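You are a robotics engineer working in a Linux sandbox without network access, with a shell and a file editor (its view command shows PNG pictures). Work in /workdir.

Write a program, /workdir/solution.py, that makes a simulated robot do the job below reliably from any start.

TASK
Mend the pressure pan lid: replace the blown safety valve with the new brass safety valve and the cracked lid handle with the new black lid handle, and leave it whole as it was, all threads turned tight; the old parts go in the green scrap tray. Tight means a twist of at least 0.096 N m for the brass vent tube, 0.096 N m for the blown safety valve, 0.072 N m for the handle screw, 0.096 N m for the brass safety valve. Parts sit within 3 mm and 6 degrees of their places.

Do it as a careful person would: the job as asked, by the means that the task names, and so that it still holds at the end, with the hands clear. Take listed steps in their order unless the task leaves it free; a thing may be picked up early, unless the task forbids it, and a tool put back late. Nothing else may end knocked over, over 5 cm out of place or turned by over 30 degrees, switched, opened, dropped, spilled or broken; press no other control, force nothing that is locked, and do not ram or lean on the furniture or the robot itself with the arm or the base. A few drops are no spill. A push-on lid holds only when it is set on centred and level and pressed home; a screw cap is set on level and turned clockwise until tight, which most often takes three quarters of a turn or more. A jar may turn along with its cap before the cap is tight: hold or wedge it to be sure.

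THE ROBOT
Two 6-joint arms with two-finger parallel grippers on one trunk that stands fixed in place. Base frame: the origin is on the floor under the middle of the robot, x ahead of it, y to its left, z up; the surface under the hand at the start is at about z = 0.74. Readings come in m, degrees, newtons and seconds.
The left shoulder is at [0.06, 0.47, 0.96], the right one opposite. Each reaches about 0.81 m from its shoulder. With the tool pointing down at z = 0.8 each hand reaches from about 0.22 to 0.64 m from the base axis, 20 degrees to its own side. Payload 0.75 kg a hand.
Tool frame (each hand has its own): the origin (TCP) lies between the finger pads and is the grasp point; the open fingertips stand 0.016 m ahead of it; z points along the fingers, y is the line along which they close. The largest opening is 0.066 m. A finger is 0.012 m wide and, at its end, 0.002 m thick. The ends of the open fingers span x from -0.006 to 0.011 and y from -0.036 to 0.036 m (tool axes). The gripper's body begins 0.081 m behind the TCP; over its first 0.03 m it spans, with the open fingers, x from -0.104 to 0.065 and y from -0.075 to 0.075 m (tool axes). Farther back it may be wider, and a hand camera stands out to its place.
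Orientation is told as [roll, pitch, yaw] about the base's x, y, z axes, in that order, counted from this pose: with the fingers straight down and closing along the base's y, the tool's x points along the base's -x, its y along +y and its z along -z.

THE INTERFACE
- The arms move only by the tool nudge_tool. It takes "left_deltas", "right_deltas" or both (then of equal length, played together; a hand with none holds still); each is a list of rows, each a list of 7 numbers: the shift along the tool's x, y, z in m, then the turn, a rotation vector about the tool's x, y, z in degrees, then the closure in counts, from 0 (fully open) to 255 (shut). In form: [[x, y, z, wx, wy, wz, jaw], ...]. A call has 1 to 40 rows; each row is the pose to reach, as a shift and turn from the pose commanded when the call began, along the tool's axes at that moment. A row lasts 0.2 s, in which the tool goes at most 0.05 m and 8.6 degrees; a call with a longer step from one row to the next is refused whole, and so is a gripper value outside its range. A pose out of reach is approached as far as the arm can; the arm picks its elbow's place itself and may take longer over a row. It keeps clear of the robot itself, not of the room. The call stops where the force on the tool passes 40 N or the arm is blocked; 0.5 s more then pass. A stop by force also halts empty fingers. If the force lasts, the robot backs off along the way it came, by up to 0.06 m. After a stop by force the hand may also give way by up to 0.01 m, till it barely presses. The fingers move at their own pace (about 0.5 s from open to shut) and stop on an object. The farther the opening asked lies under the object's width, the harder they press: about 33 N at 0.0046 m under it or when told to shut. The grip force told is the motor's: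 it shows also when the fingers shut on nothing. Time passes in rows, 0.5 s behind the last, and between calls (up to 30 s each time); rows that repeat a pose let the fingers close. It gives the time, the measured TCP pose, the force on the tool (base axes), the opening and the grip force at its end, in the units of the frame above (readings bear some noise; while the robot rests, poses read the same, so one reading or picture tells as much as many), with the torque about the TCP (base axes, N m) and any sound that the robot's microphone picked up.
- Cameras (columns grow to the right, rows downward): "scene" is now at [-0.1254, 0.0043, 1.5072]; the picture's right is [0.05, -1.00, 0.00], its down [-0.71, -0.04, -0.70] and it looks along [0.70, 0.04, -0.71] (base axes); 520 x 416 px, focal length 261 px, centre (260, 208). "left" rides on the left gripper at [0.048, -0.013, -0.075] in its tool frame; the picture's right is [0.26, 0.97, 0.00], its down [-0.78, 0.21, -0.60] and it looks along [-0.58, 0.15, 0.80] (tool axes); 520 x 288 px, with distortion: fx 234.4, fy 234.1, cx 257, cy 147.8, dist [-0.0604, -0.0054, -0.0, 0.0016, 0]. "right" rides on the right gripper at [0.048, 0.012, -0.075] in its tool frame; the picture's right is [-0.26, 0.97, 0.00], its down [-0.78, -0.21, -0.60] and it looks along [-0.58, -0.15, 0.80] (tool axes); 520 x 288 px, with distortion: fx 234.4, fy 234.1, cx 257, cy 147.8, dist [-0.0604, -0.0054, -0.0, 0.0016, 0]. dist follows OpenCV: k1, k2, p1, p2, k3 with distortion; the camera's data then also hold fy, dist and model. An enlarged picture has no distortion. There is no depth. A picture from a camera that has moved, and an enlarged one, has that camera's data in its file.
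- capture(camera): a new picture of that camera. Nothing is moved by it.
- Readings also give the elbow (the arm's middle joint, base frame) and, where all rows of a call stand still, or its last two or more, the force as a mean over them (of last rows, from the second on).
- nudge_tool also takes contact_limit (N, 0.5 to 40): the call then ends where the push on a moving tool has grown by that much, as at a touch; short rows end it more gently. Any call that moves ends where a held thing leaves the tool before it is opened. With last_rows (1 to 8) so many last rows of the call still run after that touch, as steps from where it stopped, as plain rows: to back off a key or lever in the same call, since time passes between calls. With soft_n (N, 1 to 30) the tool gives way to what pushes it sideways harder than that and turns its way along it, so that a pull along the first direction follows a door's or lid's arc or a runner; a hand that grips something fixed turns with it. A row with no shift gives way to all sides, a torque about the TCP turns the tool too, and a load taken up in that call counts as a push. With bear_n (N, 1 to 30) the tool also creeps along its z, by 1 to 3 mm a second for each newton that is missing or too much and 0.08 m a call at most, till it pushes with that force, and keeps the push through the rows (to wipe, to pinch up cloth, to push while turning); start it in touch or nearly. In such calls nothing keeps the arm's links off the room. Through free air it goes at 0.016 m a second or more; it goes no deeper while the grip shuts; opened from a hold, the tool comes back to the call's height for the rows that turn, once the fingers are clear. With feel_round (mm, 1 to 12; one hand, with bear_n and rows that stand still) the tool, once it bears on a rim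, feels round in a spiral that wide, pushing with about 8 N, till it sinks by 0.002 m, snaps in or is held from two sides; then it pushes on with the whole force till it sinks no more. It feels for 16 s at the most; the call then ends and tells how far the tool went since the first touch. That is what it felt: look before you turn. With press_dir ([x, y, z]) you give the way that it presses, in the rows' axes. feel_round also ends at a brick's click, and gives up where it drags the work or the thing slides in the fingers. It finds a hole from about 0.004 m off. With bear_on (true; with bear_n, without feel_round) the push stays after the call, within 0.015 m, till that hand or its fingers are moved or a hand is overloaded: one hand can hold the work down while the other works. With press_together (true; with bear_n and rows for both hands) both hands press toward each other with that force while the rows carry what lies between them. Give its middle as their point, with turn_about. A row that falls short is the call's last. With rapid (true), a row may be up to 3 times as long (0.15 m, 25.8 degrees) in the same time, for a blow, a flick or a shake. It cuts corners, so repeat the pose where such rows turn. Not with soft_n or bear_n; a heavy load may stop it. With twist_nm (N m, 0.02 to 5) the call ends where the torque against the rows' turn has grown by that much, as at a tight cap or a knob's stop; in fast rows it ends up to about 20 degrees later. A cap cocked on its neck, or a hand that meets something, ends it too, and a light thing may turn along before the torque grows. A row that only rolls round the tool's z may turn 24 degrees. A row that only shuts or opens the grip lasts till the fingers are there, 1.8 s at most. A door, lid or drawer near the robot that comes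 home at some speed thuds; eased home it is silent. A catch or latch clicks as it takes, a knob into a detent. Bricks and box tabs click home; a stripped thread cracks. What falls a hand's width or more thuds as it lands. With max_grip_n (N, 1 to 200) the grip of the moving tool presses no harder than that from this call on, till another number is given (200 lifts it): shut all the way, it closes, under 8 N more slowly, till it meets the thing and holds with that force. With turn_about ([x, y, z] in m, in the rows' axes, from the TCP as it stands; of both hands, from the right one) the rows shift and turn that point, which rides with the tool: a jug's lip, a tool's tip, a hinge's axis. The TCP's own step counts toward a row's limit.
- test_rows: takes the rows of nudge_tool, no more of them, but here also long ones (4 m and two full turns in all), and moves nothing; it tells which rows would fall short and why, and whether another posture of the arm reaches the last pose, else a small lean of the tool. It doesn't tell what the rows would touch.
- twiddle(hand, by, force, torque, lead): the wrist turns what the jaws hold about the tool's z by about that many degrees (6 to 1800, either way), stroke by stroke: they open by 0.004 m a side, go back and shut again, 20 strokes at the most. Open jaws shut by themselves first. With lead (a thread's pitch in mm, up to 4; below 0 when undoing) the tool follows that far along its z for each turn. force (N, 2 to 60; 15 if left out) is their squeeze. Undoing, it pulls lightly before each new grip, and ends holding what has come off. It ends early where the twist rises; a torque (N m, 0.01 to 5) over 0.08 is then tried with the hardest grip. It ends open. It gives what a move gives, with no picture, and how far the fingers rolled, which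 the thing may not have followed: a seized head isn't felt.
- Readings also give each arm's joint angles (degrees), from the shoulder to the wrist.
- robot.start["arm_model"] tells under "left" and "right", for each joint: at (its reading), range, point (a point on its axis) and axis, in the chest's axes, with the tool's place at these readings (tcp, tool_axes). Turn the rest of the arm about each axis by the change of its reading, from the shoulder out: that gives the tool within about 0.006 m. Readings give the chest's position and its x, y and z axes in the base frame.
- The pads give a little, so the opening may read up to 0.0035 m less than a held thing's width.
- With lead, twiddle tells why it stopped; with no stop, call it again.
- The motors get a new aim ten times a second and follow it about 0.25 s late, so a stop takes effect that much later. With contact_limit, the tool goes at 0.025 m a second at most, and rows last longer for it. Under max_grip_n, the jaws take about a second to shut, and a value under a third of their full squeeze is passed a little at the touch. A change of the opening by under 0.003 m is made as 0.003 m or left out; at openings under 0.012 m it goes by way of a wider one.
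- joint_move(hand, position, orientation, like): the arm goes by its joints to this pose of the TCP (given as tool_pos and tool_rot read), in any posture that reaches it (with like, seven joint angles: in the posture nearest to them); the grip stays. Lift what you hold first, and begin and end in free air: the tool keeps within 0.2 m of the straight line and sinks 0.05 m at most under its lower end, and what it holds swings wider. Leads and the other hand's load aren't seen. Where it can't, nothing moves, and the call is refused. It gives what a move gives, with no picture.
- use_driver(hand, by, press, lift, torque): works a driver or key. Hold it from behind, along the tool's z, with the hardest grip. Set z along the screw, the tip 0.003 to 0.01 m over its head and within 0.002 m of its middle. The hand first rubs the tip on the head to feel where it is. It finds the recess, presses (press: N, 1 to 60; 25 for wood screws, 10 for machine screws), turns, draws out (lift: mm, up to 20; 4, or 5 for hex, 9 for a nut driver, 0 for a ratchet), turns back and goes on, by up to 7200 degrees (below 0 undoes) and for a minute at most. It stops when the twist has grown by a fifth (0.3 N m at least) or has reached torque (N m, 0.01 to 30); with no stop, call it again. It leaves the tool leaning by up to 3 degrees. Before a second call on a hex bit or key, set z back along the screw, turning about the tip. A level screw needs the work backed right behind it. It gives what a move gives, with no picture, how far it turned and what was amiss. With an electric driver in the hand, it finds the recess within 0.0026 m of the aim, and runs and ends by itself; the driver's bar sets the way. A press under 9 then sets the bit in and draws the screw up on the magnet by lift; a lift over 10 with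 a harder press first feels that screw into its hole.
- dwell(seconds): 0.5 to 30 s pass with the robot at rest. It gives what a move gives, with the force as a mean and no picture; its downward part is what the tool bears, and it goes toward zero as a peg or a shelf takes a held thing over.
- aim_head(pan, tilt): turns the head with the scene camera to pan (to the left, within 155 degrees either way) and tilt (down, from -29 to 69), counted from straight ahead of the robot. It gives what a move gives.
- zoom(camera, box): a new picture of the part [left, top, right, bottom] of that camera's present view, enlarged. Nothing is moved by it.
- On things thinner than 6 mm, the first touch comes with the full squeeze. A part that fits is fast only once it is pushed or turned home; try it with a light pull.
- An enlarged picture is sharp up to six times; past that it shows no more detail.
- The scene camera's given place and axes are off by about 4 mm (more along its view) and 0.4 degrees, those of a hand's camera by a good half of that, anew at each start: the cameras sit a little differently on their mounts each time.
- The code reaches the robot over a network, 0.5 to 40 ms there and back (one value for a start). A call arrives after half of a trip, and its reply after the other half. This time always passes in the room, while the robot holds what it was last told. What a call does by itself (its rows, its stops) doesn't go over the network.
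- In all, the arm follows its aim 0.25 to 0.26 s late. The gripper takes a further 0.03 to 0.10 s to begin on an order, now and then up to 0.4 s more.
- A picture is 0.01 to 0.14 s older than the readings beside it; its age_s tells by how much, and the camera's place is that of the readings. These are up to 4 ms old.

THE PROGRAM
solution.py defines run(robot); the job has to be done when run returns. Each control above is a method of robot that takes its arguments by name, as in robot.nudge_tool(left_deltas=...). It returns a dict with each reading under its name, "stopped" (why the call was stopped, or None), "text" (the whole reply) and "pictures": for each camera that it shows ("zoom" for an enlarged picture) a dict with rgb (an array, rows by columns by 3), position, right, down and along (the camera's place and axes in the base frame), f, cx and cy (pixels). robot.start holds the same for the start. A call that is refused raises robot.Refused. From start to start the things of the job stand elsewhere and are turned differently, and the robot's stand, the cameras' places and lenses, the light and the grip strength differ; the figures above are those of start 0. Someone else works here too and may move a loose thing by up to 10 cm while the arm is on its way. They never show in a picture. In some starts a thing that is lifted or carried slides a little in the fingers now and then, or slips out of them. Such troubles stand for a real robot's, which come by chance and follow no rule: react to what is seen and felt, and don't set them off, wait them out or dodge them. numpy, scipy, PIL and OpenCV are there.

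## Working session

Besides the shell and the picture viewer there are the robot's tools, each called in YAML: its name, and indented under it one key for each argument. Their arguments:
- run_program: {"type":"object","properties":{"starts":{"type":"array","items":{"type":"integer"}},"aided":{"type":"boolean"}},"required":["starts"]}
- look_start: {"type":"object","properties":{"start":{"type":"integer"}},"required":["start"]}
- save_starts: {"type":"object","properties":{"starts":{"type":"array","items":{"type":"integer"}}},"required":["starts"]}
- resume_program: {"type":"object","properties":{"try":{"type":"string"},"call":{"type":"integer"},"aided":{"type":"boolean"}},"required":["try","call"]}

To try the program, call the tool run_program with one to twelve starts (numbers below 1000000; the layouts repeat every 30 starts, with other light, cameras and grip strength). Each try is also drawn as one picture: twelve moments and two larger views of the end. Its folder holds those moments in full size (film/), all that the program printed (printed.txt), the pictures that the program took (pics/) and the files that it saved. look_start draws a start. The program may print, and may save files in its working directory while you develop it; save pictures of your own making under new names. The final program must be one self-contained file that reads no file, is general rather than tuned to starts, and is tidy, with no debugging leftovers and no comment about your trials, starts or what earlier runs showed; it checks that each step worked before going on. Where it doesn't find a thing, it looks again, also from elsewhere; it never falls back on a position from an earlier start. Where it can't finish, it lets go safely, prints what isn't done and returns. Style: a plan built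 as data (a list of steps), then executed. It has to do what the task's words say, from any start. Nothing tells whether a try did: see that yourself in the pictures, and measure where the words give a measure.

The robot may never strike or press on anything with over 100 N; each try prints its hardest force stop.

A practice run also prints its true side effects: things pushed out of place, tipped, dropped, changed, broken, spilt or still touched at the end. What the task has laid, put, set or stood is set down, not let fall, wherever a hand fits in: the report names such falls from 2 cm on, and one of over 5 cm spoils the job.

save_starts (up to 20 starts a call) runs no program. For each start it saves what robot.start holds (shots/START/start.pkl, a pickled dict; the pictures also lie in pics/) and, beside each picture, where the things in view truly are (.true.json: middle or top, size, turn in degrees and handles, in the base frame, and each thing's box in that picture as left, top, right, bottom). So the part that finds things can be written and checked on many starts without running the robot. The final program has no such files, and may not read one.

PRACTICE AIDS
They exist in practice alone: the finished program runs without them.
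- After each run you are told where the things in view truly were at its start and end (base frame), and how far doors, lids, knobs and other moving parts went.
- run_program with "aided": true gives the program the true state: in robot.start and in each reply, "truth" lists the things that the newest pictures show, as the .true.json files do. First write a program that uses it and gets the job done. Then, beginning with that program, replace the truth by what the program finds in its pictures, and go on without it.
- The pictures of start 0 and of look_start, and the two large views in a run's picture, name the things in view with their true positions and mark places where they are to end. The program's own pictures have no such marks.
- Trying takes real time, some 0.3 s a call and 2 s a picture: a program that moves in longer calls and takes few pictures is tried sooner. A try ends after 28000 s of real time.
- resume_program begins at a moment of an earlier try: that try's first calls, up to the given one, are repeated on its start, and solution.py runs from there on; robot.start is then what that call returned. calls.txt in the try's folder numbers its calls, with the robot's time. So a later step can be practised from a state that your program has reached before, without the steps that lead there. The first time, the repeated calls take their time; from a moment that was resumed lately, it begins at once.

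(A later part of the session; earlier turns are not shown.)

```bash
cd /workdir && cat src/65_find.py src/50_things.py
```

```text
# ---------------------------------------------------------------- finding things

Trial = namedtuple("Trial", "score place tilt")
NOTHING = Trial(0.0, None, None)
HEAD_POSES = ((10, 52), (32, 47), (-18, 56))
FLAT_ON_TABLE = doubts((10 * MM, 10 * MM, 5 * MM), (0.3, 0.3, 4))


def likeness(view, thing, place, others=()):
    """How much what a picture shows at a place is like a part: by its colour, and by those of its edges
    that aren't edges of the other things."""
    outline, body = Outline(view, thing.kind.model, place, others), carry(place, thing.kind.body)
    shown = view.inside(view.project(body), 1) & ~hidden(view.eye, body, [other[:2] for other in others], 0.0)
    if len(outline.points) < 8 or not shown.any():
        return 0.0
    colour = tinted(view.read(view.smooth, view.project(body[None, shown])), thing.tint).mean()
    (pixels, along, _), weights = outline.in_picture(place), outline.weights.copy()
    for model, where, margin in others[1:]:
        theirs, tangents, _ = Outline(view, model, where, others[:1], spacing=2.0, most=2000).in_picture(where)
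        near = np.linalg.norm(pixels[:, None] - theirs, axis=2) < 1.5 + 1.2 * margin * view.scale(body[0])
        weights[(near & (np.abs(along @ tangents.T) > 0.9)).any(1)] = 0.0
    ways = np.eye(4)[np.round(np.arctan2(along[:, 1], along[:, 0]) * 4 / np.pi).astype(int) % 4]
    whole = outline.weights @ ways + 1e-9
    edges = np.average((outline.evidence(place) * weights) @ ways / np.maximum(weights @ ways, 0.7 * whole),
                       weights=np.minimum(whole, 0.12 * whole.sum()))
    return edges * min(colour / 0.45, 1.0) * min(shown.mean() / 0.42, 1.0)


class Finder(Bench):
    """Finds the trays and the lid with the head camera, and loose parts with any camera."""

    def overview(self, pan, tilt):
        for arm in self.arms:
            self.park(arm)
        self.link.call("aim_head", pan=pan, tilt=tilt)
        return View(self.link.picture("scene"))

    def locate(self, base):
        """Find a tray or the lid: roughly in the whole picture, then in enlarged ones."""
        about, fits = np.array([0.0, 0.0, 0.02]), []
        base.lost = True
        for head in HEAD_POSES:
            wide, model = self.overview(*head), self.whole(base)[1]
            top, guesses = wide.from_above(np.array([0.48, 0.12, TABLE]) + about, 0.75, 3 * MM), []
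            for y in (-0.22, 0.12, 0.46):
                trials = [flat(0.48, y, TABLE, yaw) for yaw in range(0, 180 if base is self.scrap else 360, 5)]
                guesses += seek(top, model, trials, 0.2, about, grain=6 * MM, keep=2, level=True)
            others = [other for other in self.known() if other in self.bases]
            for _, place in sorted(guesses, key=lambda guess: -guess[0]):
                if all(gap(place, other.place)[0] > 0.1 for other in others):
                    view = View(self.link.enlarged("scene", wide, carry(place, base.kind.middle), 0.36))
                    fits.append(find([view], model, place, FLAT_ON_TABLE, about, []))
                    if fits[-1].score > 0.65:
                        break
            best = max(fits, key=score_of, default=Fit(None))
            if best.score > (FAIR if head == HEAD_POSES[-1] else GOOD):
                base.seat, base.lost, base.viewer = flat(*best.place[:2, 3], TABLE, yaw_of(best.place)), False, None
                return
        raise Trouble(f"the {base.name} is nowhere to be seen")

    def map_table(self):
        """Find the table's near and left edge: the first long straight ones beyond the things. Behind them and
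        to their right, only a little more room is counted on."""
        view = self.overview(*HEAD_POSES[0])
        corners = np.vstack([carry(base.place, base.kind.points) for base in self.bases]) * (1, 1, 0) + TABLE * UP
        low, high = corners.min(0), corners.max(0)
        edges = [(1, 0, -high[0] - 0.03), (0, -1, low[1] - 0.1)]
        for bearing, corner, span in ((180, low, low[1] - high[1]),
                                      (90, (low[0], high[1], TABLE), low[0] - high[0] - 0.25)):
            normals = np.array([turn((0, 0, bearing + angle))[:, 0] for angle in np.arange(-5, 5.1, 0.5)])
            starts = corner + np.arange(-0.03, 0.25, 0.003)[:, None] * turn((0, 0, bearing))[:, 0]
            lines = (np.cross(UP, normals)[:, None] * np.linspace(0, span, 50)[:, None]).reshape(-1, 3)
            colour = view.read(view.smooth, view.project(starts[:, None] + lines))
            tone = tone_of(colour).reshape(len(starts), len(normals), -1, 3)
            contrast = np.quantile(np.abs(tone[2:] - tone[:-2]).mean(3), 0.15, axis=2)
            first = np.append(np.flatnonzero(contrast.max(1) > 0.08), 12)[0]
            step, angle = np.unravel_index(contrast[:first + 4].argmax(), contrast.shape)
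            edges.append((*normals[angle, :2], -normals[angle] @ starts[step + 1]))
        self.edges = np.array(edges)

    def coloured(self, view, thing):
        """Where a picture shows a part's colour on the table, but for the other things of that colour."""
        mask = tinted(view.smooth, thing.tint)
        ground = view.at_height(np.argwhere(mask)[:, ::-1], TABLE)
        others = [(other.kind.model, other.place) for other in self.known(thing) if other.tint is thing.tint]
        mask[mask.copy()] = (self.brink(ground) > -0.01) & ~hidden(view.eye, ground, others, 2 * MM)
        return mask

    def guesses(self, view, thing, postures, middle, half):
        """Where round a point of the table a picture shows something like a part, as scores and points."""
        kind = thing.kind
        grain = np.clip(kind.size / 24, MM, 5 * MM)
        top = view.from_above(middle + 0.01 * UP, half + kind.size, grain / 1.02)
        trials = [pose(middle + 2 * MM * UP) @ place for place in kind.turned(postures)]
        guesses, mask = [], self.coloured(top, thing)
        for score, place in seek(top, kind.model, trials, half, kind.middle, grain=grain, keep=12, level=True,
                                 apart=min(kind.size / 2, 0.04), patch=(kind.body, mask)):
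            point = self.landing(view.eye, carry(place, kind.middle))
            place = pose(point - carry(place, kind.middle)) @ place
            seen = fit([view], kind.model, place, doubts(3 * MM, 12), kind.middle, start=2 * grain)
            guesses.append((score + (seen.score + likeness(view, thing, seen.place)) / 2, point))
        return guesses

    def landing(self, eye, point):
        """Where on a line of sight a thing lies that would have its middle at `point` on the bare table."""
        ray, height = (eye - point) / (eye - point)[2], point[2] - TABLE - 2 * MM
        feet = point - height * UP + ray * np.arange(0.056, -MM, -2 * MM)[:, None]
        inside = np.min([solid.depth(feet) for solid in self.solids()], axis=0) < 0
        return feet[np.append(inside[1:], True).argmax()] + height * UP

    def perches(self, point, reach):
        """Points over a point of the bare table, one for each height that a thing may lie at near it."""
        spots = point + reach * np.array(list(product((-1, -0.5, 0, 0.5, 1), (-1, -0.5, 0, 0.5, 1), [0])))
        rises, found = np.array([self.landing(spot + UP, spot)[2] - point[2] for spot in spots]), []
        while len(rises) > 3:
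            alike = max(np.abs(rises - rises[:, None]) < 9 * MM, key=sum)
            found += [point + np.median(rises[alike]) * UP] if alike.sum() > 2 else []
            rises = rises[~alike]
        return found

    def scans(self, thing, last):
        """Batches of guesses from the head camera and the hand cameras: first round a place, then everywhere."""
        kind = thing.kind
        half, postures = (0.1, [kind.rests, kind.leans]) if kind.thread else (0.1 + kind.size / 4, [kind.rests])
        grid = [last * (1, 1, 0) + (2 * half * x, 2 * half * y, TABLE) for x, y in product(range(-2, 3), range(-5, 6))]
        grid = sorted((p for p in grid if self.brink(p[None])[0] > -0.8 * half), key=lambda p: np.linalg.norm(p - last))
        near = [p for p in grid if np.linalg.norm(p - last) < 3.1 * half]
        for head, tiles, swept in zip(HEAD_POSES, (near, grid), (near, grid[len(near):])):
            wide = self.overview(*head)
            views = [View(self.link.enlarged("scene", wide, tile, 2.2 * half + kind.size)) for tile in tiles]
            for some in postures:
                yield [guess for view, tile in zip(views, tiles)
                       for guess in self.guesses(view, thing, some, tile, half)]
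            for tile in swept:
                arm = self.nearest_arm(tile)
                tool = self.vantage(arm, tile - 0.06 * unit((tile - arm.chain.points[0]) * (1, 1, 0)), 0.2)
                if arm.strain(tool) < np.inf:
                    self.travel(arm, tool, 0.066)
                    yield self.guesses(arm.views(tile, 2.4 * half)[0], thing, sum(postures, []), tile, half)

    def candidates(self, thing):
        """Points to look at closely for a part: the best guesses of each scan, and ever farther round where it was."""
        last, pitch = self.tray.focus if thing.seat is None else thing.focus, 0.04 + thing.kind.size / 6
        steps = sorted(product(range(-3, 4), repeat=2), key=np.linalg.norm) if thing.seat is not None else []
        first = last * (1, 1, 0) + (TABLE + min(4 * MM + thing.kind.size / 8, 0.018)) * UP
        tiles = (perch for x, y in steps for perch in self.perches(first + pitch * (x * X + y * Y), pitch / 2))
        pool, tried, pull = [], [], 2 if steps else 0.6

        def fresh(point):
            return (self.brink(point[None])[0] > -0.01 - thing.kind.size / 8 and not self.twin_at(thing, point)
                    and all(np.linalg.norm(point - other) > 0.015 for other in tried))

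        for count, guesses in enumerate(self.scans(thing, last)):
            pool = sorted(pool + guesses, key=lambda guess: pull * np.linalg.norm(guess[1] - last) - guess[0])
            likely = (point for score, point in pool if score > max(1.02 - 0.1 * count, 0.75))
            for point in chain(islice(filter(fresh, likely), 2), islice(filter(fresh, tiles), 10)):
                tried.append(point)
                yield point

    def identify(self, thing, point):
        """Look from two sides whether a part lies near a point, and how. Resting is likelier than leaning."""
        arm, kind = self.nearest_arm(point), thing.kind
        grain, trials = np.clip(kind.size / 40, 0.5 * MM, 3 * MM), None
        if arm.learnt_at is None:
            self.visit(arm, min(self.bases, key=lambda base: arm.distance(base.focus)))
        top = max([point[2]] + [perch[2] for perch in self.perches(point * (1, 1, 0) + (TABLE + 0.01) * UP, 0.04)])
        for side in (0, 70):
            height = max(0.06 + kind.size / 3, top + 0.05 - point[2])
            tool = min((self.vantage(arm, point, height, turned) for turned in (side, -side)), key=arm.strain)
            if arm.strain(tool) == np.inf:
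                return NOTHING
            self.travel(arm, tool, 0.06)
            if self.under(point):
                self.sight(arm, arm.views(point, 0.2), self.under(point), point)
            views, others = arm.views(point, kind.size + (0.025 if trials else 0.055)), self.hiders(arm, point, thing)
            solids = self.solids(thing, self.things["screwdriver"])

            def trial(method, place, tilt, slack):
                doubt = doubts(slack, (tilt, tilt, 8), place[:3, :3].T)
                seen = method(views, kind.model, place, doubt, kind.middle, others)
                return Trial(seen.score, seen.place, tilt)

            def weighed(one):
                floats = abs(clearance(solids, carry(one.place, kind.points), 0.03))
                score = np.sqrt(one.score * likeness(views[0], thing, one.place, others)) + 0.05 * (one.tilt < 5)
                return one._replace(score=score - max(floats - 6 * MM, 0.0) / 0.04 - thing.discredit(one.place))

            if trials:
                pairs = [(old, weighed(trial(find, old.place, old.tilt, 3 * MM))) for old in trials if old.score > FAIR]
                trials = [new._replace(score=0.4 * old.score + 0.6 * new.score) for old, new in pairs]
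            else:
                trials, patch = [], (kind.body, self.coloured(views[0], thing))
                for postures, tilt in ((kind.rests, 2.5), (kind.leans, 9.0)):
                    fits = []
                    for posture in postures:
                        fan = [pose(point - carry(place, kind.middle)) @ place for place in kind.turned([posture])]
                        peaks = seek(views[0], kind.model, fan, 0.024 + kind.size / 10, kind.middle, others, grain,
                                     level=True, patch=patch)
                        fits += [trial(fit, place, tilt, 6 * MM) for _, place in peaks]
                    trials += sorted((weighed(one) for one in fits if one.score > FAIR), key=score_of)[-3:]
            best = max(trials, key=score_of, default=NOTHING)
            if best.score < 0.5 or self.twin_at(thing, carry(best.place, kind.middle)):
                return NOTHING
            point = carry(best.place, kind.middle)
        return best

    def under(self, point):
        """The tray or lid that a point lies over, or None."""
        for base in self.known():
            local = carry(inv(base.place), point)
            if base in self.bases and base.kind.model[0].depth(np.array([[*local[:2], 5 * MM]]))[0] < 0:
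                return base
        return None

    def twin_at(self, thing, point):
        """Whether another part of the same kind is known to lie at a point."""
        return any(other.kind is thing.kind and np.linalg.norm(carry(other.place, thing.kind.middle) - point) < 0.01
                   for other in self.known(thing))

    def is_at(self, thing, holder, seat):
        """Go and see whether a part is at a seat."""
        thing.holder, thing.seat, thing.lost = holder, seat, False
        arm = self.nearest_arm(thing.focus)
        try:
            views = self.visit(arm, thing)
        except Lost:
            if thing.lost:
                return False
            thing.lost = True
            raise
        others = self.hiders(arm, thing.focus, thing)
        needed = 0.45 + thing.discredit(thing.place)
        thing.lost = max(likeness(view, thing, thing.place, others) for view in views) < needed
        return not thing.lost

    def search(self, thing):
        """Find a part: first at the seats where it was or was to go, then anywhere. The longer it takes,
        the poorer a likeness will do."""
        last = thing.holder, thing.seat
        near = [(holder, seat) for holder, seat in thing.hints
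                if np.linalg.norm(carry(Spot(holder, []).place(seat) - thing.place, thing.kind.middle)[:2]) < 0.06]
        for holder, seat in near:
            if self.is_at(thing, holder, seat):
                return
        (thing.holder, thing.seat), thing.lost, thing.hints, best = last, True, [], NOTHING
        for count, point in enumerate(self.candidates(thing)):
            best = max(best, self.identify(thing, point), key=score_of)
            if best.score > max(0.71 - 0.004 * count, 0.56):
                thing.put(self.under(carry(best.place, thing.kind.middle)), best.place)
                thing.lost, thing.seen, thing.viewer = False, True, None
                return
        raise Trouble(f"the {thing.name} is nowhere to be seen")


# ---------------------------------------------------------------- what is known of the things

Grip = namedtuple("Grip", "tool width cost")
Thread = namedtuple("Thread", "pitch length period width opening leeway press twist")
Post = namedtuple("Post", "seat tool half rest")


def grips(pinches, pads):
    """All ways to hold a thing, each as the tool's pose in the thing's frame. A pinch is a point, the line
    to close along, the width there and a cost; a pad is where that point lies on the fingers, and a cost."""
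    for point, line, width, cost in pinches:
        for y in (unit(line), -unit(line)):
            for angle in np.arange(0, 360, 7.5):
                x = turn(y * angle) @ unit(np.cross(y, UP + (1e-6, 0, 0)))
                rot = np.array([x, y, np.cross(x, y)]).T
                for across, deep, extra in pads:
                    tool = pose(np.array(point) * MM - rot @ (TIP + (across * MM, 0, -deep * MM)), rot)
                    yield Grip(tool, width * MM, cost + extra)


def round_about(point, angles, width, cost=0.0):
    return [(point, turn((0, 0, angle))[:, 0], width, cost) for angle in angles]


class Kind:
    """One sort of thing: where to look at it (`focus`, in pictures so high), the point that goes first into
    its seat (`foot`), how to hold it, which of its sides can lie down, and at what `slants` to the first of these
    it may be let go as well."""

    def __init__(self, model, focus, spans, foot=(0, 0, 0), pinches=(), pads=(), downs=(), thread=None, slants=()):
        self.model, self.spans, self.thread = model, spans, thread
        self.focus, self.foot = np.array(focus) * MM, np.array(foot) * MM
        self.grips = list(grips(pinches, pads))
        self.spins = range(0, 360, thread.period or 30) if thread else [0]
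        corners = np.vstack([part.points for part in model])
        self.size = np.ptp(corners, axis=0).max()
        self.points = samples(model, self.size / 16)
        self.body = np.vstack([part.middle + 0.6 * (samples([part], self.size / 5) - part.middle)
                               for part in model if part.blocks])
        faces, self.middle = ConvexHull(corners).equations[:, :3], (corners.min(0) + corners.max(0)) / 2

        def lying(tilt):
            return shift(*-carry(tilt, self.middle)[:2], -carry(tilt, corners)[:, 2].min()) @ tilt

        self.rests = [lying(pose(rot=align(faces[(faces @ unit(down)).argmax()], -UP))) for down in downs]
        self.slants = [lying(pose(rot=turn(slant)) @ self.rests[0]) for slant in slants]
        if thread:
            self.leans = [lying(pose(rot=turn(tilt * Y)) @ spin(angle)) for tilt in (0, 22, 45, 65, 90, 115, 135, 158)
                          for angle in range(0, thread.period or 1, 30)]
        else:
            tilts = [0 * X, 22 * X, -22 * X] + [side * Y * min(22, 2 / self.size) for side in (-1, 1)]
            self.leans = [lying(pose(rot=turn(tilt)) @ rest) for rest in self.rests for tilt in tilts]

    def settled(self, place):
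        """How a part that is let go on the table comes to lie: it rocks onto the nearest side that can lie down."""
        ups = np.array([(rest @ spin(angle))[2, :3] for rest in self.rests for angle in self.spins]) @ place[:3, :3].T
        pivot = carry(place, self.points[(self.points @ place[2, :3]).argmin()])
        rocked = pose(pivot, align(ups[ups[:, 2].argmax()], UP)) @ pose(-pivot) @ place
        return shift(0, 0, TABLE - carry(rocked, self.points)[:, 2].min()) @ rocked

    def turned(self, postures):
        """Postures in all the headings, some degrees apart, in which they look different."""
        def period(posture):
            return self.thread.period or 1 if self.thread and abs(posture[2, 2]) > 0.99 else 360
        step = 15 if self.size < 0.1 else 5
        return [spin(heading) @ posture for posture in postures for heading in range(0, period(posture), step)]


SCREWS = Kind(SCREW, (0, 0, -4), (0.10, 0.036), (0, 0, -18),
              round_about((0, 0, 1.5), range(0, 180, 30), 9.0) + round_about((0, 0, -13), range(0, 180, 30), 5.0, 12.0)
              + [((0, 0, -7), UP, 22, 14.0)],
              [(2.8, 4, 0), (5, 3.5, 0.8), (2.8, 2.2, 0.8), (5, 2, 1.4)], [(1, 0, -0.1), UP],
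              Thread(0.8 * MM, 4.8 * MM, None, 9 * MM, 0.013, 1.2 * MM, 6, 0.13), [45 * Y])
VALVES = Kind(VALVE, (0, 0, 3), (0.10, 0.04), (0, 0, -7),
              round_about((0, 0, 5.5), (30, 90, 150), 17.9) + round_about((0, 0, 5.5), (0, 60, 120), 20.7, 2.0)
              + [((0, 0, 2.5), UP, 19, 12.0)],
              [(2, 6, 0), (4, 4, 0.4), (5, 2.5, 1.0)], [-UP, (0.866, 0.5, 0), UP],
              Thread(1.3 * MM, 4.0 * MM, 60, 18 * MM, 0.028, 1.6 * MM, 14, 0.2), [110 * X])
GUARDS = Kind(GUARD, (105, 0, 54), (0.11, 0.055), (98, 0, 50),
              [((122, 0, 63), Y, 33.6, 0), ((100, 0, 51), Y, 26, 3), ((88, 0, 51), UP, 2, 3), ((122, 0, 64), X, 2, 3)],
              [(2.5, 6, 0), (4, 3, 1)], [-UP, X, (-0.09, 1, 0), (-0.09, -1, 0), (-0.41, 0, 0.91)],
              slants=[40 * Y, 120 * Y, 40 * X, -40 * X])
HANDLES = Kind(HANDLE, (112, 0, 48), (0.2, 0.075), (98, 0, 36),
               [((x, 0, z), line, width, cost) for x, z, cost in ((112, 44, 0), (140, 41, 0.3), (175, 41, 0.5))
                for line, width in ((Y, 30), (UP, 16))] + [((240.5, 0, 8), X, 15.3, 3)],
               [(3, 5.5, 0), (4, 3, 1)], [(-0.2, 0, -1), Y, -Y, (0.05, 0, 1)], slants=[-14 * X, 14 * X])
LIDS = Kind(LID, (85, 0, 45), (0.2, 0.06), pinches=[((95, 0, 40), Y, 30, 0)], pads=[(3, 10, 0), (3, 3, 1)])
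TRAYS = Kind(TRAY, (-50, 0, 19), (0.2, 0.06))
SCRAPS = Kind(SCRAP, (0, 0, 15), (0.3,))
DRIVERS = Kind(DRIVER, (-50, 0, 15), (0.2,))


STEEL = (-0.5, 0.5), (-0.1, 0.3), (28, 256)
BRASS = (0.4, 1.6), (0.15, 0.7), (25, 256)
SOOTY = (-0.3, 0.6), (-0.1, 0.35), (0, 80)
BLACK = (-0.6, 0.35), (-0.1, 0.3), (0, 80)
FADED = (-0.2, 0.5), (-0.1, 0.25), (25, 140)


def work_pose(x, z, lean=0.0):
    return shift(x * MM, 0, z * MM) @ pose(rot=turn((0, -lean, 0)) @ DOWNWARD) @ shift(0, 0, -TIP[2])


INNER = Post(shift(86 * MM, 0, 52 * MM), work_pose(87.2, 52.4), 19, 0)
OUTER = Post(shift(110 * MM, 0, 52 * MM), work_pose(110.2, 53.6, 8), 19, 4)
VENT = Post(shift(46 * MM, 0, 36.4 * MM), work_pose(47, 39.3), 30, 0)


class Thing:
    """A thing and its `seat` on its `holder`: a tray, the lid, an arm or, without one, the table."""

    def __init__(self, name, kind, tint=None, holder=None, seat=None, post=None, seen=True):
        self.name, self.kind, self.tint, self.holder, self.seat, self.post = name, kind, tint, holder, seat, post
        self.seen, self.lost, self.tries = seen, False, 0
        self.viewer, self.stray, self.face, self.hints, self.misses = None, None, None, [], []
        self.wound = self.full if post and holder else 0.0

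    @property
    def full(self):
        """The degrees that take a screw or valve from the start of its thread to its seat; `wound` counts them."""
        return 360 * self.kind.thread.length / self.kind.thread.pitch

    @property
    def rise(self):
        return self.seat[2, 3] - self.post.seat[2, 3]

    @property
    def place(self):
        return self.seat if self.holder is None else self.holder.place @ self.seat

    @property
    def focus(self):
        return carry(self.place, self.kind.focus)

    def discredit(self, place):
        """How much less a place is to be believed for the grips that have failed at places like it."""
        return sum(0.12 if angle_between(place[:3, 2], miss[:3, 2]) < 25 else 0.05 for miss in self.misses
                   if np.linalg.norm(carry(place - miss, self.kind.middle)) < 0.012)

    def put(self, holder, place):
        self.holder, self.seat = holder, place if holder is None else inv(holder.place) @ place


class Spot:
    """Where a thing is to go: any of some seats on a holder, `depth` deep in a hole, which may lead through
    some loose `plates`. A hole wants an upright hand."""

    def __init__(self, holder, seats, depth=0.0, plates=()):
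        self.holder, self.seats, self.depth, self.plates = holder, seats, depth, plates
        self.fuss = 3.2 if depth else 1.0

    def place(self, seat):
        return seat if self.holder is None else self.holder.place @ seat


class Lost(Trouble):
    """A thing is not where it was thought to be."""

    def __init__(self, thing):
        super().__init__(f"the {thing.name} is not where it was")
        thing.lost, thing.hints = True, [(thing.holder, thing.seat)]
```

```bash
cd /workdir && cat src/60_bench.py; cat exp/watch.py exp/opt.py; cat tools/rp.py
```

```text
# ---------------------------------------------------------------- the bench: seeing it and moving over it

STILL, NUDGED, UNSURE, WAY_OFF = (0.7 * MM, 0.4), (2 * MM, 2.0), (9 * MM, 4.0), (22 * MM, 6.0)
IN_HAND = [((1.2 * MM, 0.3 * MM, 1.2 * MM), (1.5, 3, 2)), ((4 * MM, 0.5 * MM, 4 * MM), (4, 14, 8)),
           ((9 * MM, 1 * MM, 9 * MM), (6, 32, 10))]
BY_ITS_HEAD = [((2 * MM, 0.5 * MM, 2 * MM), (8, 8, 1)), IN_HAND[-1]]
PLAY = {HANDLES: ((0.4 * MM, 0.4 * MM, 0.03 * MM), (0.03, 0.03, 1.5)), GUARDS: ((MM, MM, 0.03 * MM), (0.03, 0.03, 3.0))}
AT_REST = [((1.5 * MM, 1.5 * MM, 0.6 * MM), (2, 2, 3)), ((8 * MM, 8 * MM, 1.5 * MM), (5, 5, 14))]


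class Bench:
    """The two arms and what they know of the things on the table."""

    def __init__(self, robot):
        self.link = Link(robot)
        self.left, self.right = self.arms = Arm(self.link, "left"), Arm(self.link, "right")
        self.lid, self.tray, self.scrap = self.bases = (
            Thing("lid", LIDS), Thing("repair tray", TRAYS), Thing("scrap tray", SCRAPS))
        things = [*self.bases,
                  Thing("cracked handle", HANDLES, FADED, self.lid, np.eye(4)),
                  Thing("guard", GUARDS, STEEL, self.lid, np.eye(4)),
                  Thing("inner screw", SCREWS, STEEL, self.lid, INNER.seat, INNER),
                  Thing("outer screw", SCREWS, STEEL, self.lid, OUTER.seat, OUTER),
                  Thing("blown valve", VALVES, SOOTY, self.lid, VENT.seat, VENT, seen=False),
                  Thing("new handle", HANDLES, BLACK, self.tray, shift(-144.4 * MM, 65.9 * MM, 4 * MM)),
                  Thing("screwdriver", DRIVERS, BRASS, self.tray, shift(0, -62.5 * MM, 4 * MM), seen=False),
                  Thing("new valve", VALVES, BRASS, post=VENT)]
        self.things = {thing.name: thing for thing in things}
        self.plates = [self.things["new handle"], self.things["guard"]]
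        self.edges, self.home, self.parking = None, None, False

    def other(self, arm):
        return self.right if arm is self.left else self.left

    def nearest_arm(self, point, rather=None):
        return min(self.arms, key=lambda arm: arm.distance(point) - 0.12 * (arm is (rather or self.left)))

    def known(self, *without):
        """The things whose place is known, but for the given ones and what rides on those."""
        def sure(thing):
            return not isinstance(thing, Thing) or (
                thing.seat is not None and not thing.lost and thing not in without and sure(thing.holder))
        return [thing for thing in self.things.values() if sure(thing)]

    def held(self, arm):
        return next((thing for thing in self.known() if thing.holder is arm), None)

    def solids(self, *without):
        return [part.moved(thing.place) for thing in self.known(*without) if thing.holder not in self.arms
                for part in thing.kind.model if part.blocks]

    def hiders(self, arm, point, *without):
        """What may stand between an arm's camera and a point."""
        near = [thing for thing in self.known()
                if thing not in without and np.linalg.norm(thing.focus - point) < 0.1 + thing.kind.size]
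        return [arm.in_view()] + [(thing.kind.model, thing.place, (0.7 if thing.seen else 2) * MM) for thing in near]

    def whole(self, base, without=None):
        """The parts that have been seen to ride on a tray or the lid, and the model of it with them."""
        riders = [thing for thing in self.things.values()
                  if thing.holder is base and thing.seen and not thing.lost and thing is not without]
        return riders, base.kind.model + [part for thing in riders for part in moved(thing.kind.model, thing.seat)]

    # ------------------------------------------------------------ the hand cameras

    def sight(self, arm, views, base, point, without=None):
        """Correct the place of a tray or the lid, and the arm's joint offsets. Tells whether it was there."""
        things = self.whole(base, without)[0]
        loose = [thing for thing in things if base is self.lid and not thing.post]
        model = base.kind.model + [part for thing in things if thing not in loose
                                   for part in moved(thing.kind.model, thing.seat)]
        riders = [Rider(thing.kind.model, thing.seat, np.eye(4) if self.misfit(thing) < 3.5 * MM else thing.seat,
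                        doubts(*PLAY[thing.kind]), thing.kind.foot) for thing in loose]
        strays = [base.stray, UNSURE] if base.viewer is arm else [UNSURE, WAY_OFF]
        seen = arm.sight(views, model, base.place, carry(inv(base.place), point), strays,
                         self.hiders(arm, point, base, *things), riders)
        if seen.score >= FAIR:
            base.seat, base.viewer, base.stray = seen.place, arm, STILL
            for thing, seat in zip(loose, seen.seats):
                thing.seat = seat
        return seen.score >= FAIR or seen.count < 30

    def misfit(self, part, seat=np.eye(4)):
        """How far the screw holes of the handle or the guard lie from where they are at a seat on the lid."""
        holes = [INNER.seat[:3, 3], OUTER.seat[:3, 3]]
        off = carry(part.seat, holes) - carry(seat, holes)
        seated = part.holder is self.lid and off[:, 2].max() < 2.6 * MM
        return np.linalg.norm(off[:, :2], axis=1).max() if seated else np.inf

    def refit(self, arm, views, thing, slacks):
        """Correct the place of a part. `slacks` say how far it may have shifted and turned: along the tool's
        axes if it is held, else along the table's. Tells whether it was there."""
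        axes = thing.place[:3, :3].T @ (arm.place[:3, :3] if thing.holder is arm else np.eye(3))
        seen, _ = find_any(views, thing.kind.model, thing.place, [doubts(*slack, axes) for slack in slacks],
                           thing.kind.focus, self.hiders(arm, thing.focus, thing))
        if seen.score >= PLAIN:
            thing.put(thing.holder, seen.place)
            thing.seen, thing.viewer = True, arm
            self.ground(arm, thing)
        return seen.score >= PLAIN

    def ground(self, arm, thing):
        """A part on the bare table that seems to float or to be sunk in tells how far the arm's shoulder sags."""
        hold, sag = inv(arm.place) @ thing.place, TABLE - carry(thing.place, thing.kind.points)[:, 2].min()
        if thing.holder is None and abs(sag) < 9 * MM:
            arm.offsets[1] += sag / arm.slopes(carry(hold, thing.kind.middle))[2, 1]
            thing.put(None, arm.place @ hold)

    def examine(self, arm, thing, point=None, slacks=AT_REST):
        """Look at a thing from where the hand is, and at what it lies on."""
        point = thing.focus if point is None else point
        views = arm.views(point, *thing.kind.spans)
        base = thing if thing in self.bases else thing.holder
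        if base in self.bases and not self.sight(arm, views, base, point, None if base is thing else thing):
            raise Lost(base)
        if base is None and thing.viewer is not arm:
            slacks = slacks[1:]
        if base is not thing and not self.refit(arm, views[::-1] if base and thing.seen else views, thing, slacks):
            raise Lost(thing)
        return views

    def vantage(self, arm, point, height, side=0.0):
        """A pose from which the hand's camera has a clear view of a point."""
        way = point - arm.chain.points[0]
        facing = pose(point, turn((0, 0, np.degrees(np.arctan2(way[1], way[0])))))
        upright = spin(side) @ pose(rot=DOWNWARD) @ shift(0, 0, -height - TIP[2])
        poses = [facing @ pose(rot=turn((0, -lean, 0))) @ upright for lean in (0, 12, 24, 36)]
        strains = [arm.strain(tool) + 0.5 * k for k, tool in enumerate(poses)]
        return poses[int(np.argmin(strains))]

    def visit(self, arm, thing):
        if thing.holder is None and thing not in self.bases and arm.learnt_at is None:
            self.visit(arm, min(self.bases, key=lambda base: arm.distance(base.focus)))
        self.travel(arm, self.vantage(arm, thing.focus, 0.06 if arm.learnt_at is not None else 0.09), 0.06)
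        return self.examine(arm, thing)

    # ------------------------------------------------------------ moving

    def outline(self, arm, opening=None):
        """Points of the hand and of what it holds, in the tool's frame."""
        thing = self.held(arm)
        if thing:
            return np.vstack([hand_points(arm.opening), carry(thing.seat, thing.kind.points)])
        return np.vstack([hand_points(arm.opening), hand_points(opening or arm.opening)])

    def travel(self, arm, goal, opening=None):
        """Go up, across and down again, no higher than it takes to clear everything."""
        if self.other(arm).distance(self.other(arm).place[:3, 3]) > 0.3 and not self.parking:
            self.park(self.other(arm))
        end = arm.posture(goal)
        if end is None:
            raise Trouble(f"a place is out of the {arm.side} arm's reach")
        start, points, solids = arm.place, self.outline(arm, opening), self.solids()
        shares = np.linspace(0, 1, 2 + int(max(gap(start, goal)[0] / 0.02, np.abs(end - arm.joints).max() / 6)))
        path = [arm.chain.forward(arm.joints + arm.offsets + share * (end - arm.joints)) for share in shares]
        astray = any(thing.lost for thing in self.things.values())
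        margin, level = (14 if self.held(arm) else 45 if astray else 22) * MM, min(start[2, 3], goal[2, 3])
        for share, tool in zip(shares, path):
            tool[2, 3] = max(level, start[2, 3] + share * (goal[2, 3] - start[2, 3]))
            while clearance(solids, carry(tool, points), margin) < margin:
                level = tool[2, 3] = tool[2, 3] + 4 * MM
        for tool in path:
            tool[2, 3] = max(tool[2, 3], level)
        if level > start[2, 3] + 3 * MM:
            arm.move(path[0], pace=0.012)
        arm.move(*path[1:], opening=opening)
        if level > goal[2, 3] + 3 * MM:
            arm.move(goal, pace=0.012)

    def park(self, arm):
        """Take an arm out of the way and out of the head camera's view."""
        goal = pose(arm.chain.points[0] * (1, 1.17, 0) + (0.22, 0, 1.08), DOWNWARD)
        if gap(arm.place, goal)[0] > 0.04:
            self.parking = True
            try:
                if arm.height() < TABLE + 0.12:
                    arm.move(shift(0, 0, 0.05) @ arm.place, pace=0.012)
                self.travel(arm, goal)
            finally:
                self.parking = False

    # ------------------------------------------------------------ finding room

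    def room(self, points, solids):
        """How far points lie, seen from above, from what stands higher than they do."""
        out = np.ones(len(points))
        for solid in solids:
            if solid.points[:, 2].max() > points[0, 2]:
                hull = ConvexHull(solid.points[:, :2]).equations
                out = np.minimum(out, (points[:, :2] @ hull[:, :2].T + hull[:, 2]).max(1))
        return out

    def brink(self, points):
        """How far points lie from the table's edge."""
        return -(points[:, :2] @ self.edges[:, :2].T + self.edges[:, 2]).max(1)

    def free_seats(self, thing, holder, rest, arms, headings=range(0, 360, 45), margin=0.04, places=1):
        """For each heading the best free seats on a tray's floor or the table, the best first."""
        if holder:
            half, frame = holder.kind.model[0].points.max(0) - 0.025, holder.place @ shift(0, 0, 4 * MM)
        else:
            half, frame = (0.175, 0.6), shift(0.47, 0.15, TABLE)
        grid = np.array(list(product(np.arange(-half[0], half[0], 0.015), np.arange(-half[1], half[1], 0.015), [0])))
        middles, solids = carry(frame, grid), self.solids(thing)
        effort = np.linalg.norm(middles - thing.focus, axis=1) / 0.3
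        for arm in arms:
            effort += (np.maximum(np.abs(arm.distance(middles) - 0.4) - 0.09, 0) / 0.05) ** 2
        options = []
        for heading in headings:
            shadow = carry(spin(heading) @ rest, thing.kind.points) * (1, 1, 0)
            shadow = shadow[np.unique((shadow / 0.018).round(), axis=0, return_index=True)[1]] + 2 * MM * UP
            points = carry(frame, (grid[:, None] + shadow).reshape(-1, 3))
            room = self.room(points, solids).reshape(len(grid), -1).min(1)
            brink = self.brink(points).reshape(len(grid), -1).min(1) if holder is None else 1.0
            cost = (effort + 20 * np.maximum(1 - room / margin, 0) ** 2 + 100 * (room < 0.004)
                    + (np.maximum(0.045 - brink, 0) / 0.005) ** 2)
            for _ in range(places):
                seat = frame @ flat(*grid[cost.argmin()], heading) @ rest
                options.append((cost.min(), inv(holder.place) @ seat if holder else seat))
                cost[np.linalg.norm(grid - grid[cost.argmin()], axis=1) < 0.4 / places] = np.inf
        options.sort(key=lambda option: option[0])
        return [seat for cost, seat in options if cost < options[0][0] + (2 if holder else 16)]

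# ---- finder logging and drop tests
_locate=Finder.locate
def _lc(s,b):
    FITS.clear(); _locate(s,b); P('located',b.name,b.seat[:3,3]*1e3,'y%.1f'%yaw_of(b.seat),np.round(np.array(FITS)*100),true_of(b))
Finder.locate=_lc
logged(Finder,'map_table',lambda s,o,n:('edges',(s.edges*1e3).round().tolist()))
logged(Finder,'guesses',lambda s,o,n,view,thing,postures,middle,half:('  guesses',view.id,middle[:2]*1e3,' '.join('%.2f@%d,%d'%(a,*(p[:2]*1e3)) for a,p in sorted(o,key=lambda g:-g[0])[:3])))
_ident=Finder.identify
def _id(s,t,point):
    LOOKS.append(dict(n=N(),f='identify',state=state(s),thing=t.name,point=point)); FITS.clear(); ok=_ident(s,t,point)
    P(' identify',t.name,point*1e3,'%.2f'%ok.score,*((carry(ok.place,t.kind.middle)*1e3,'t%d'%angle_between(ok.place[:3,2],UP)) if ok.score else ()),'TRUE',[(np.round(np.array(v['centre'])*1e3).tolist(),v['tilt']) for v in TRUTH.get(TRUE_NAME[t.name],(0,[]))[1]]); return ok
Finder.identify=_id
_search=Finder.search
def _se(s,t):
    P('SEARCH',t.name,[ (np.round(np.array(v['centre'])*1e3).tolist(),v['tilt']) for v in TRUTH.get(TRUE_NAME[t.name],(0,[]))[1]]); _search(s,t); P('FOUND',t.name,ref(t.holder),carry(t.place,t.kind.middle)*1e3,'t%d'%angle_between(t.place[:3,2],UP))
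Finder.search=_se
logged(Fitting,'learn',lambda s,o,n:('  learnt',s.error*1e3,'height %.1f'%(s.height*1e3)))
logged(Fitting,'sink',lambda s,o,n,height,spare=0.0:('  sunk to %.1f'%(s.height*1e3),'aside',(carry(s.arm.place,s.foot)-s.point(0))[:2]*1e3,'holes',(s.holes()[:,:2]*1e3).round(1).tolist()))
logged(Hands,'plug',lambda s,o,n,way:('  PLUGGED',way.thing.name,n,'%.1f'%(way.height*1e3)))
logged(Finder,'is_at',lambda s,o,n,thing,holder,seat:('  is_at',thing.name,ref(holder),o))
logged(Arm,'meets_body',lambda s,o,n,joints:('    meets_body',o))
STOP_AT[0]=None; MAX_SETBACKS[0]=10; DEADLINE[0]=8800
"""Offline replay. from rp import *; R=Run('024_start5'); R.show(n)"""
import glob,sys,pickle,time,os
os.makedirs('/tmp/rp',exist_ok=True); _cwd=os.getcwd(); os.chdir('/tmp/rp')
for f in sorted(glob.glob('/workdir/src/*.py'))+['/workdir/exp/dev.py','/workdir/tools/draw.py']: exec(compile(open(f).read(),f,'exec'))
os.chdir(_cwd)
print=builtins.print
QUIET=[False]
def P(*a):
    if not QUIET[0]: builtins.print(*a)
class FakeRobot:
    class Refused(Exception): pass
    def __init__(s,start): s.start=start
    def test_rows(s,**k): return {"text":"ok"}
class Run:
    def __init__(s,name):
        s.D=pickle.load(open(f'/workdir/runs/{name}/calls.pkl','rb')); s.pics=pickle.load(open(f'/workdir/runs/{name}/pics.pkl','rb'))
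        s.job=Job(FakeRobot(with_pictures(s.D['begin']))); s.looks=s.D['looks']
    def call(s,n): return s.D['calls'][n-1-s.D['base']]
    def picture(s,n):
        p=s.pics[n]; return dict(p,rgb=cv2.imdecode(np.frombuffer(p['rgb'],np.uint8),1))
    def look(s,n,f=None,k=0): return [l for l in s.looks if l['n']==n and f in(None,l['f'])][k]
    def at(s,l,after=False):
        restore(s.job,l['after' if after and 'after' in l else 'state'],True); arm=getattr(s.job,l['arm'])
        return arm,[View(s.picture(i),arm.place@arm.mount) for i,_ in l['views']]
    def drawn(s,n,sc=1.5,raw=False,which=None):
        l=[l for l in s.looks if l['n']==n][-1]; arm,views=s.at(l,True); out=[]
        for v in (views if which is None else [views[which]]):
            bodies=[(t.kind.model,t.place) for t in s.job.known()]
            out.append(cv2.resize(v.rgb[...,::-1],None,fx=sc,fy=sc,interpolation=cv2.INTER_CUBIC) if raw else overlay(v,bodies+[(fingers(arm.opening),arm.place)],[arm.in_view()],sc))
        return out
def save(name,ims,cols=2):
    h=max(i.shape[0] for i in ims); w=max(i.shape[1] for i in ims); rows=-(-len(ims)//cols); out=np.zeros((rows*h,cols*w,3),np.uint8)
    for k,i in enumerate(ims): out[k//cols*h:k//cols*h+i.shape[0],k%cols*w:k%cols*w+i.shape[1]]=i
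    cv2.imwrite(f'/workdir/view/{name}.png',out)
```

```bash
cd /workdir && cat src/30_models.py; grep -n "find_stud" -A22 runs/041_start103/log.txt | tail -120 | cut -c1-200
```

```text
# ---------------------------------------------------------------- the things, in mm
# Every part of the lid is drawn where it sits on the whole lid: origin on the table under the lid's
# middle, x along the handle. Screws and valves have their origin under the middle of the head.

def sections(*cuts):
    return [(x, side * y, z) for x, y, heights in cuts for side in (-1, 1) for z in heights]


def pair(corners, opening, **options):
    return [Solid([(x, side * (opening / MM / 2 + y), z) for x, y, z in corners], **options) for side in (-1, 1)]


def basin(half_x, half_y, corner, wall, top, chamfer=0):
    """A tray: its outline, its floor and its four walls."""
    outline = [p for x in (-1, 1) for y in (-1, 1) for z, inset in ((0, chamfer), (2 * chamfer, 0), (top, 0))
               for p in circle(corner - inset, z, x * (half_x - corner), y * (half_y - corner), 24)]
    return ([Solid(outline, fold=60, blocks=False), box(-half_x + 3, half_x - 3, half_y - 3, 0, 4, weight=0)]
            + [box(side * half_x, side * (half_x - wall), half_y - corner / 2, 0, top, weight=0) for side in (-1, 1)]
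            + [box(corner / 2 - half_x, half_x - corner / 2, wall / 2, 0, top, side * (half_y - wall / 2), weight=0)
               for side in (-1, 1)])


FINGER_END = [(-1.7, -0.07, 16), (8.34, -0.07, 16), (-1.7, 1.5, 16), (8.34, 1.5, 16)]
FINGER_TIP = FINGER_END + [(-12.2, 2.8, -14), (13, 2.8, -14), (-4, 19, -14), (14.2, 14.8, -14)]
FINGER = FINGER_END + [(-30.4, 7.8, -66), (21.1, 7.8, -66), (-8, 49.3, -66), (24.4, 37.8, -66)]
KNUCKLE = [(x, y, z) for y in (9, 27) for x, z in ((15, -24.5), (21.5, -39), (27.7, -51), (12, -70), (0, -70))]
FINGER_POINTS = np.vstack([samples(pair(FINGER_TIP, 0)[1:], 3.5 * MM),
                           samples(pair(FINGER, 0)[1:] + pair(KNUCKLE, 0)[1:], 12 * MM)])
BODY_POINTS = MM * np.array([(x, y, -74) for x in np.linspace(-110, 70, 10) for y in np.linspace(-80, 80, 7)]
                            + [(x, y, -115) for x in (-110, 70) for y in np.linspace(-80, 80, 7)]
                            + [(x, y, -57) for x in (45, 70) for y in (-35, 0, 35)])
TIP = np.array([0.0, 0.0, 16 * MM])


def fingers(opening):
    return pair(FINGER_TIP, opening, fold=180)


def hand(opening):
    return pair(FINGER, opening, weight=0) + pair(KNUCKLE, opening, weight=0)


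def hand_points(opening):
    finger = FINGER_POINTS + (0, opening / 2, 0)
    return np.vstack([finger, finger * (1, -1, 1), BODY_POINTS])


SWAY = 0.03 * np.maximum(TIP[2] - 0.02 - hand_points(0.0)[:, 2], 0.0)

SCREW = [lathe([(4.55, 0), (4.55, 2.8), (3.68, 4)]), Ring(0, 0, 4, 2.78),
         lathe([(2, -18), (2.5, -17.3), (2.5, 0)], fold=60, weight=2)]
VALVE = [lathe([(10.35, 0), (10.35, 10.9)], n=6), lathe([(4.45, 10.9), (4.45, 12)]), lathe([(3.9, -7), (3.9, 0)])]
GUARD = [box(77, 121, 13, 50, 52), box(121, 123, 16.8, 50, 72)] + [Ring(x, 0, 52, 3.33) for x in (86, 110)]
HANDLE = [box(74, 124, 15, 36, 50),
          rounded(sections((36, 9.24, (53.2, 54.4)), (71.1, 11.94, (53.2, 54.4))), 3),
          rounded(sections((127.5, 10.7, (36.1, 46)), (160.6, 8.07, (36.1, 46))), 4),
          rounded(sections((160.6, 8.07, (36.1, 46)), (242, 11.4, (36.1, 46)), (247.4, 9.25, (36.1, 46)),
                           (250.9, 5.7, (36.1, 46))), 4),
          rounded(sections((235.9, 7.55, (3, 36)), (245.2, 7.55, (3, 36))), 3)]
HANDLE += [Ring(x, 0, 50, 3.16) for x in (86, 110)]
LID_RADIUS = 98.3
LID = [lathe([(LID_RADIUS, 0), (LID_RADIUS, 17.9)], n=96), lathe([(88.05, 20.3), (75.1, 26.6)], n=96),
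       lathe([(11, 26.7), (9.5, 36.4)]), lathe([(10.5, 28.7), (9.53, 36.4)], 46), Ring(46, 0, 36.4, 4.4),
       box(75.4, 121.8, 13.55, 21, 36),
       lathe([(14.67, 46.7), (14.67, 67.85), (7.8, 71.4)]), lathe([(7.8, 71.4), (7.8, 80.7)])]
LID += [part for x in (86, 110) for part in (lathe([(4.82, 36), (4.82, 39.8), (4, 41.45)], x), Ring(x, 0, 41.45, 2.6))]
STUDS, STUD_THREAD = 5.4 * MM, 2.65 * MM
RACK_TOP, RACK_HOLES = 19.0, ((-30.3, 3.1), (-70.4, 3.1), (-115.5, 4.45))
TRAY = basin(160, 110, 17, 5, 12.5) + [box(-134, -12.3, 13, 4, RACK_TOP), box(-66.3, -50.6, 19.5, 4, 40, 65.5)]
TRAY += [Ring(x, 0, RACK_TOP, radius, weight=2) for x, radius in RACK_HOLES]
SCRAP = basin(149.3, 79.2, 14, 4, 29, 2)
DRIVER = moved([lathe([(10, -101), (15.5, -95), (16, -55), (14, -30), (10.5, -17)], n=24, fold=180),
                lathe([(10.5, -17), (11, -5), (7, 0)], n=24, fold=180), lathe([(2.5, 0), (2.5, 102)], n=12, fold=180)],
               pose((0, 0, 13 * MM), turn((0, 93.4, 0))))
```

```bash
cd /workdir && grep -n "sunk to\|PLUGGED\|>>>\|Setback\|STEP\|step" runs/041_start103/log.txt | cut -c1-170 | tail -60; echo; grep -n "sunk to\|PLUGGED\|>>>\|Setback" runs/041_start102/log.txt | cut -c1-170 | tail -40
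```

```text
1:#0 >>> inject [('guard', 7), ('cracked handle', 8), ('new valve', 11), ('new handle', 14), ('guard', 15)]
2:#0 STEP 0 find the things t 0.0 real 0
34:#47 STEP 1 pull the lid within reach t 60.3 real 143
51:#80 STEP 2 undo most of the outer screw t 108.3 real 230
164:#197 STEP 3 undo the inner screw t 337.7 real 769
287:#325 STEP 4 stand the inner screw in the rack t 603.0 real 1438
313:#365   sunk to 11.4 aside [-1.  -0.1] holes [[0.0, 0.0]]
316:#368   sunk to 0.7 aside [ 0.7 -0.3] holes [[0.0, 0.0]]
317:#368   PLUGGED inner screw 8 0.7
323:#373 STEP 5 undo the rest of the outer screw t 674.0 real 1579
357:#418 STEP 6 stand the outer screw in the rack t 750.8 real 1766
383:#463   sunk to 11.4 aside [-1.   0.4] holes [[0.0, 0.0]]
386:#465   sunk to 0.3 aside [-2. -0.] holes [[0.0, 0.0]]
387:#465   PLUGGED outer screw 7 0.3
393:#470 STEP 7 lay the guard in the repair tray t 823.8 real 1901
414:#496 >>> Setback in 'lay the guard in the repair tray': the held thing left the tool (injected)
485:#589 STEP 7 lay the guard in the repair tray t 1121.4 real 2756
507:#630   sunk to -1.1 aside [-0.5  0.1] holes [[0.0, 0.0]]
513:#635 STEP 8 lay the cracked handle in the scrap tray t 1181.2 real 2874
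535:#663 >>> Setback in 'lay the cracked handle in the scrap tray': the held thing left the tool (injected)
560:#692 STEP 8 lay the cracked handle in the scrap tray t 1304.4 real 3099
583:#730   sunk to 2.1 aside [3.5 1.6] holes [[0.0, 0.0]]
589:#735 STEP 9 undo the blown valve t 1364.5 real 3209
638:#783 STEP 10 put the blown valve in the scrap tray t 1485.0 real 3416
666:#831   sunk to 0.6 aside [1.3 1.6] holes [[0.0, 0.0]]
672:#836 STEP 11 stand the new valve in its hole t 1573.8 real 3584
692:#869 >>> Setback in 'stand the new valve in its hole': the held thing left the tool (injected)
715:#892 STEP 11 stand the new valve in its hole t 1652.8 real 3709
844:#983   sunk to -0.1 aside [-0.1  0.1] holes [[0.0, 0.0]]
931:#1036   sunk to -0.1 aside [-0.5  1. ] holes [[0.0, 0.0]]
933:#1036   sunk to -0.1 aside [-0.5  1. ] holes [[0.0, 0.0]]
934:#1036   PLUGGED new valve 14 -0.1
940:#1041 STEP 12 screw the new valve in t 1791.7 real 3993
982:#1086 STEP 13 tighten the new valve t 1886.6 real 4182
1021:#1117 STEP 14 put the new handle on t 1927.7 real 4277
1042:#1147 >>> Setback in 'put the new handle on': the held thing left the tool (injected)
1062:#1167 STEP 14 put the new handle on t 2015.5 real 4465
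1086:#1203   sunk to 3.9 aside [ 0.2 -1.6] holes [[0.0, 0.0]]
1096:#1218   sunk to 2.4 aside [0.2 1.2] holes [[0.0, 0.0]]
1099:#1221   sunk to 1.4 aside [0.7 1. ] holes [[0.0, 0.0]]
1100:#1221   PLUGGED new handle 25 1.4
1107:#1228 STEP 15 put the guard on t 2082.3 real 4619
1293:#1377   sunk to 2.9 aside [ 1.  -1.5] holes [[0.0, 0.0]]
1313:#1405 >>> Setback in 'put the guard on': the held thing left the tool (injected)
1339:#1437 STEP 15 put the guard on t 2266.3 real 5043
1367:#1479   sunk to 0.3 aside [-0.5  0.4] holes [[0.0, 0.0]]
1382:#1496 STEP 16 stand the inner screw in its hole t 2331.5 real 5177
1411:#1543   sunk to 9.5 aside [-1.7  1.3] holes [[0.2, 0.1], [-0.2, -0.5]]
1414:#1549   sunk to 8.5 aside [-0.4  0.2] holes [[0.2, 0.1], [-0.2, -0.5]]
1418:#1556   sunk to 2.5 aside [ 1.7 -0.3] holes [[0.2, 0.1], [-0.2, -0.5]]
1424:#1563   sunk to 1.7 aside [-0.3 -0.2] holes [[0.2, 0.1], [-0.2, -0.5]]
1429:#1569   sunk to 1.6 aside [1.2 0.1] holes [[0.2, 0.1], [-0.2, -0.5]]
1433:#1578   sunk to 1.9 aside [-1.   0.2] holes [[0.2, 0.1], [-0.2, -0.5]]
1438:#1589   sunk to 1.5 aside [ 0.6 -1.1] holes [[0.2, 0.1], [-0.2, -0.5]]
1442:#1593   sunk to 2.1 aside [-1.3  2. ] holes [[0.2, 0.1], [-0.2, -0.5]]
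1443:#1593   PLUGGED inner screw 64 2.1
1452:#1598 >>> Setback in 'stand the inner screw in its hole': the inner screw is not where it was
1462:#1605 STEP 16 stand the inner screw in its hole t 2467.4 real 5527
1463:#1605 >>> halted; real 5527

1:#0 >>> inject [('guard', 7), ('cracked handle', 8), ('guard', 15)]
359:#453   sunk to 12.6 aside [ 0.7 -0.8] holes [[0.0, 0.0]]
362:#456   sunk to 1.0 aside [ 2.  -0.5] holes [[0.0, 0.0]]
363:#456   PLUGGED inner screw 16 1.0
428:#545   sunk to 11.6 aside [-0.9 -1. ] holes [[0.0, 0.0]]
431:#548   sunk to 0.8 aside [-0.2 -1.3] holes [[0.0, 0.0]]
432:#548   PLUGGED outer screw 11 0.8
459:#578 >>> Setback in 'lay the guard in the repair tray': the held thing left the tool (injected)
511:#645   sunk to -0.4 aside [-0.   0.9] holes [[0.0, 0.0]]
539:#677 >>> Setback in 'lay the cracked handle in the scrap tray': the held thing left the tool (injected)
607:#754   sunk to -0.1 aside [2.  1.2] holes [[0.0, 0.0]]
692:#854   sunk to 1.2 aside [ 1.4 -0.1] holes [[0.0, 0.0]]
719:#893   sunk to 3.0 aside [2.5 1.8] holes [[0.0, 0.0]]
750:#937   sunk to 0.3 aside [0.2 0.1] holes [[0.0, 0.0]]
752:#938   sunk to 0.3 aside [0.3 0.1] holes [[0.0, 0.0]]
753:#938   PLUGGED new valve 11 0.3
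853:#1048   sunk to 2.1 aside [-0.3  1. ] holes [[0.0, 0.0]]
856:#1051   sunk to 1.4 aside [-0.6  1.3] holes [[0.0, 0.0]]
857:#1051   PLUGGED new handle 19 1.4
886:#1086 >>> Setback in 'put the guard on': the held thing left the tool (injected)
940:#1162   sunk to 0.0 aside [ 1.2 -0.9] holes [[0.0, 0.0]]
988:#1238   sunk to 10.9 aside [-0.3 -1.1] holes [[-0.1, 0.7], [0.1, -0.3]]
991:#1247   sunk to 7.5 aside [-0.1  0.8] holes [[-0.1, 0.7], [0.1, -0.3]]
995:#1252   sunk to 1.6 aside [-0.1 -1. ] holes [[-0.1, 0.7], [0.1, -0.3]]
1000:#1260   sunk to 1.6 aside [-0.6  0.3] holes [[-0.1, 0.7], [0.1, -0.3]]
1004:#1265   sunk to 1.5 aside [0.1 0.4] holes [[-0.1, 0.7], [0.1, -0.3]]
1010:#1277   sunk to 1.7 aside [-0.5  1.3] holes [[-0.1, 0.7], [0.1, -0.3]]
1015:#1288   sunk to 1.5 aside [ 1.  -0.4] holes [[-0.1, 0.7], [0.1, -0.3]]
1020:#1299   sunk to 1.4 aside [0.2 1.2] holes [[-0.1, 0.7], [0.1, -0.3]]
1021:#1299   PLUGGED inner screw 70 1.4
1027:#1304 >>> Setback in 'stand the inner screw in its hole': the inner screw is not where it was
1066:#1357 >>> Setback in 'stand the inner screw in its hole': no hand finds a way to take the inner screw there
1068:#1358 >>> halted; real 5742
```

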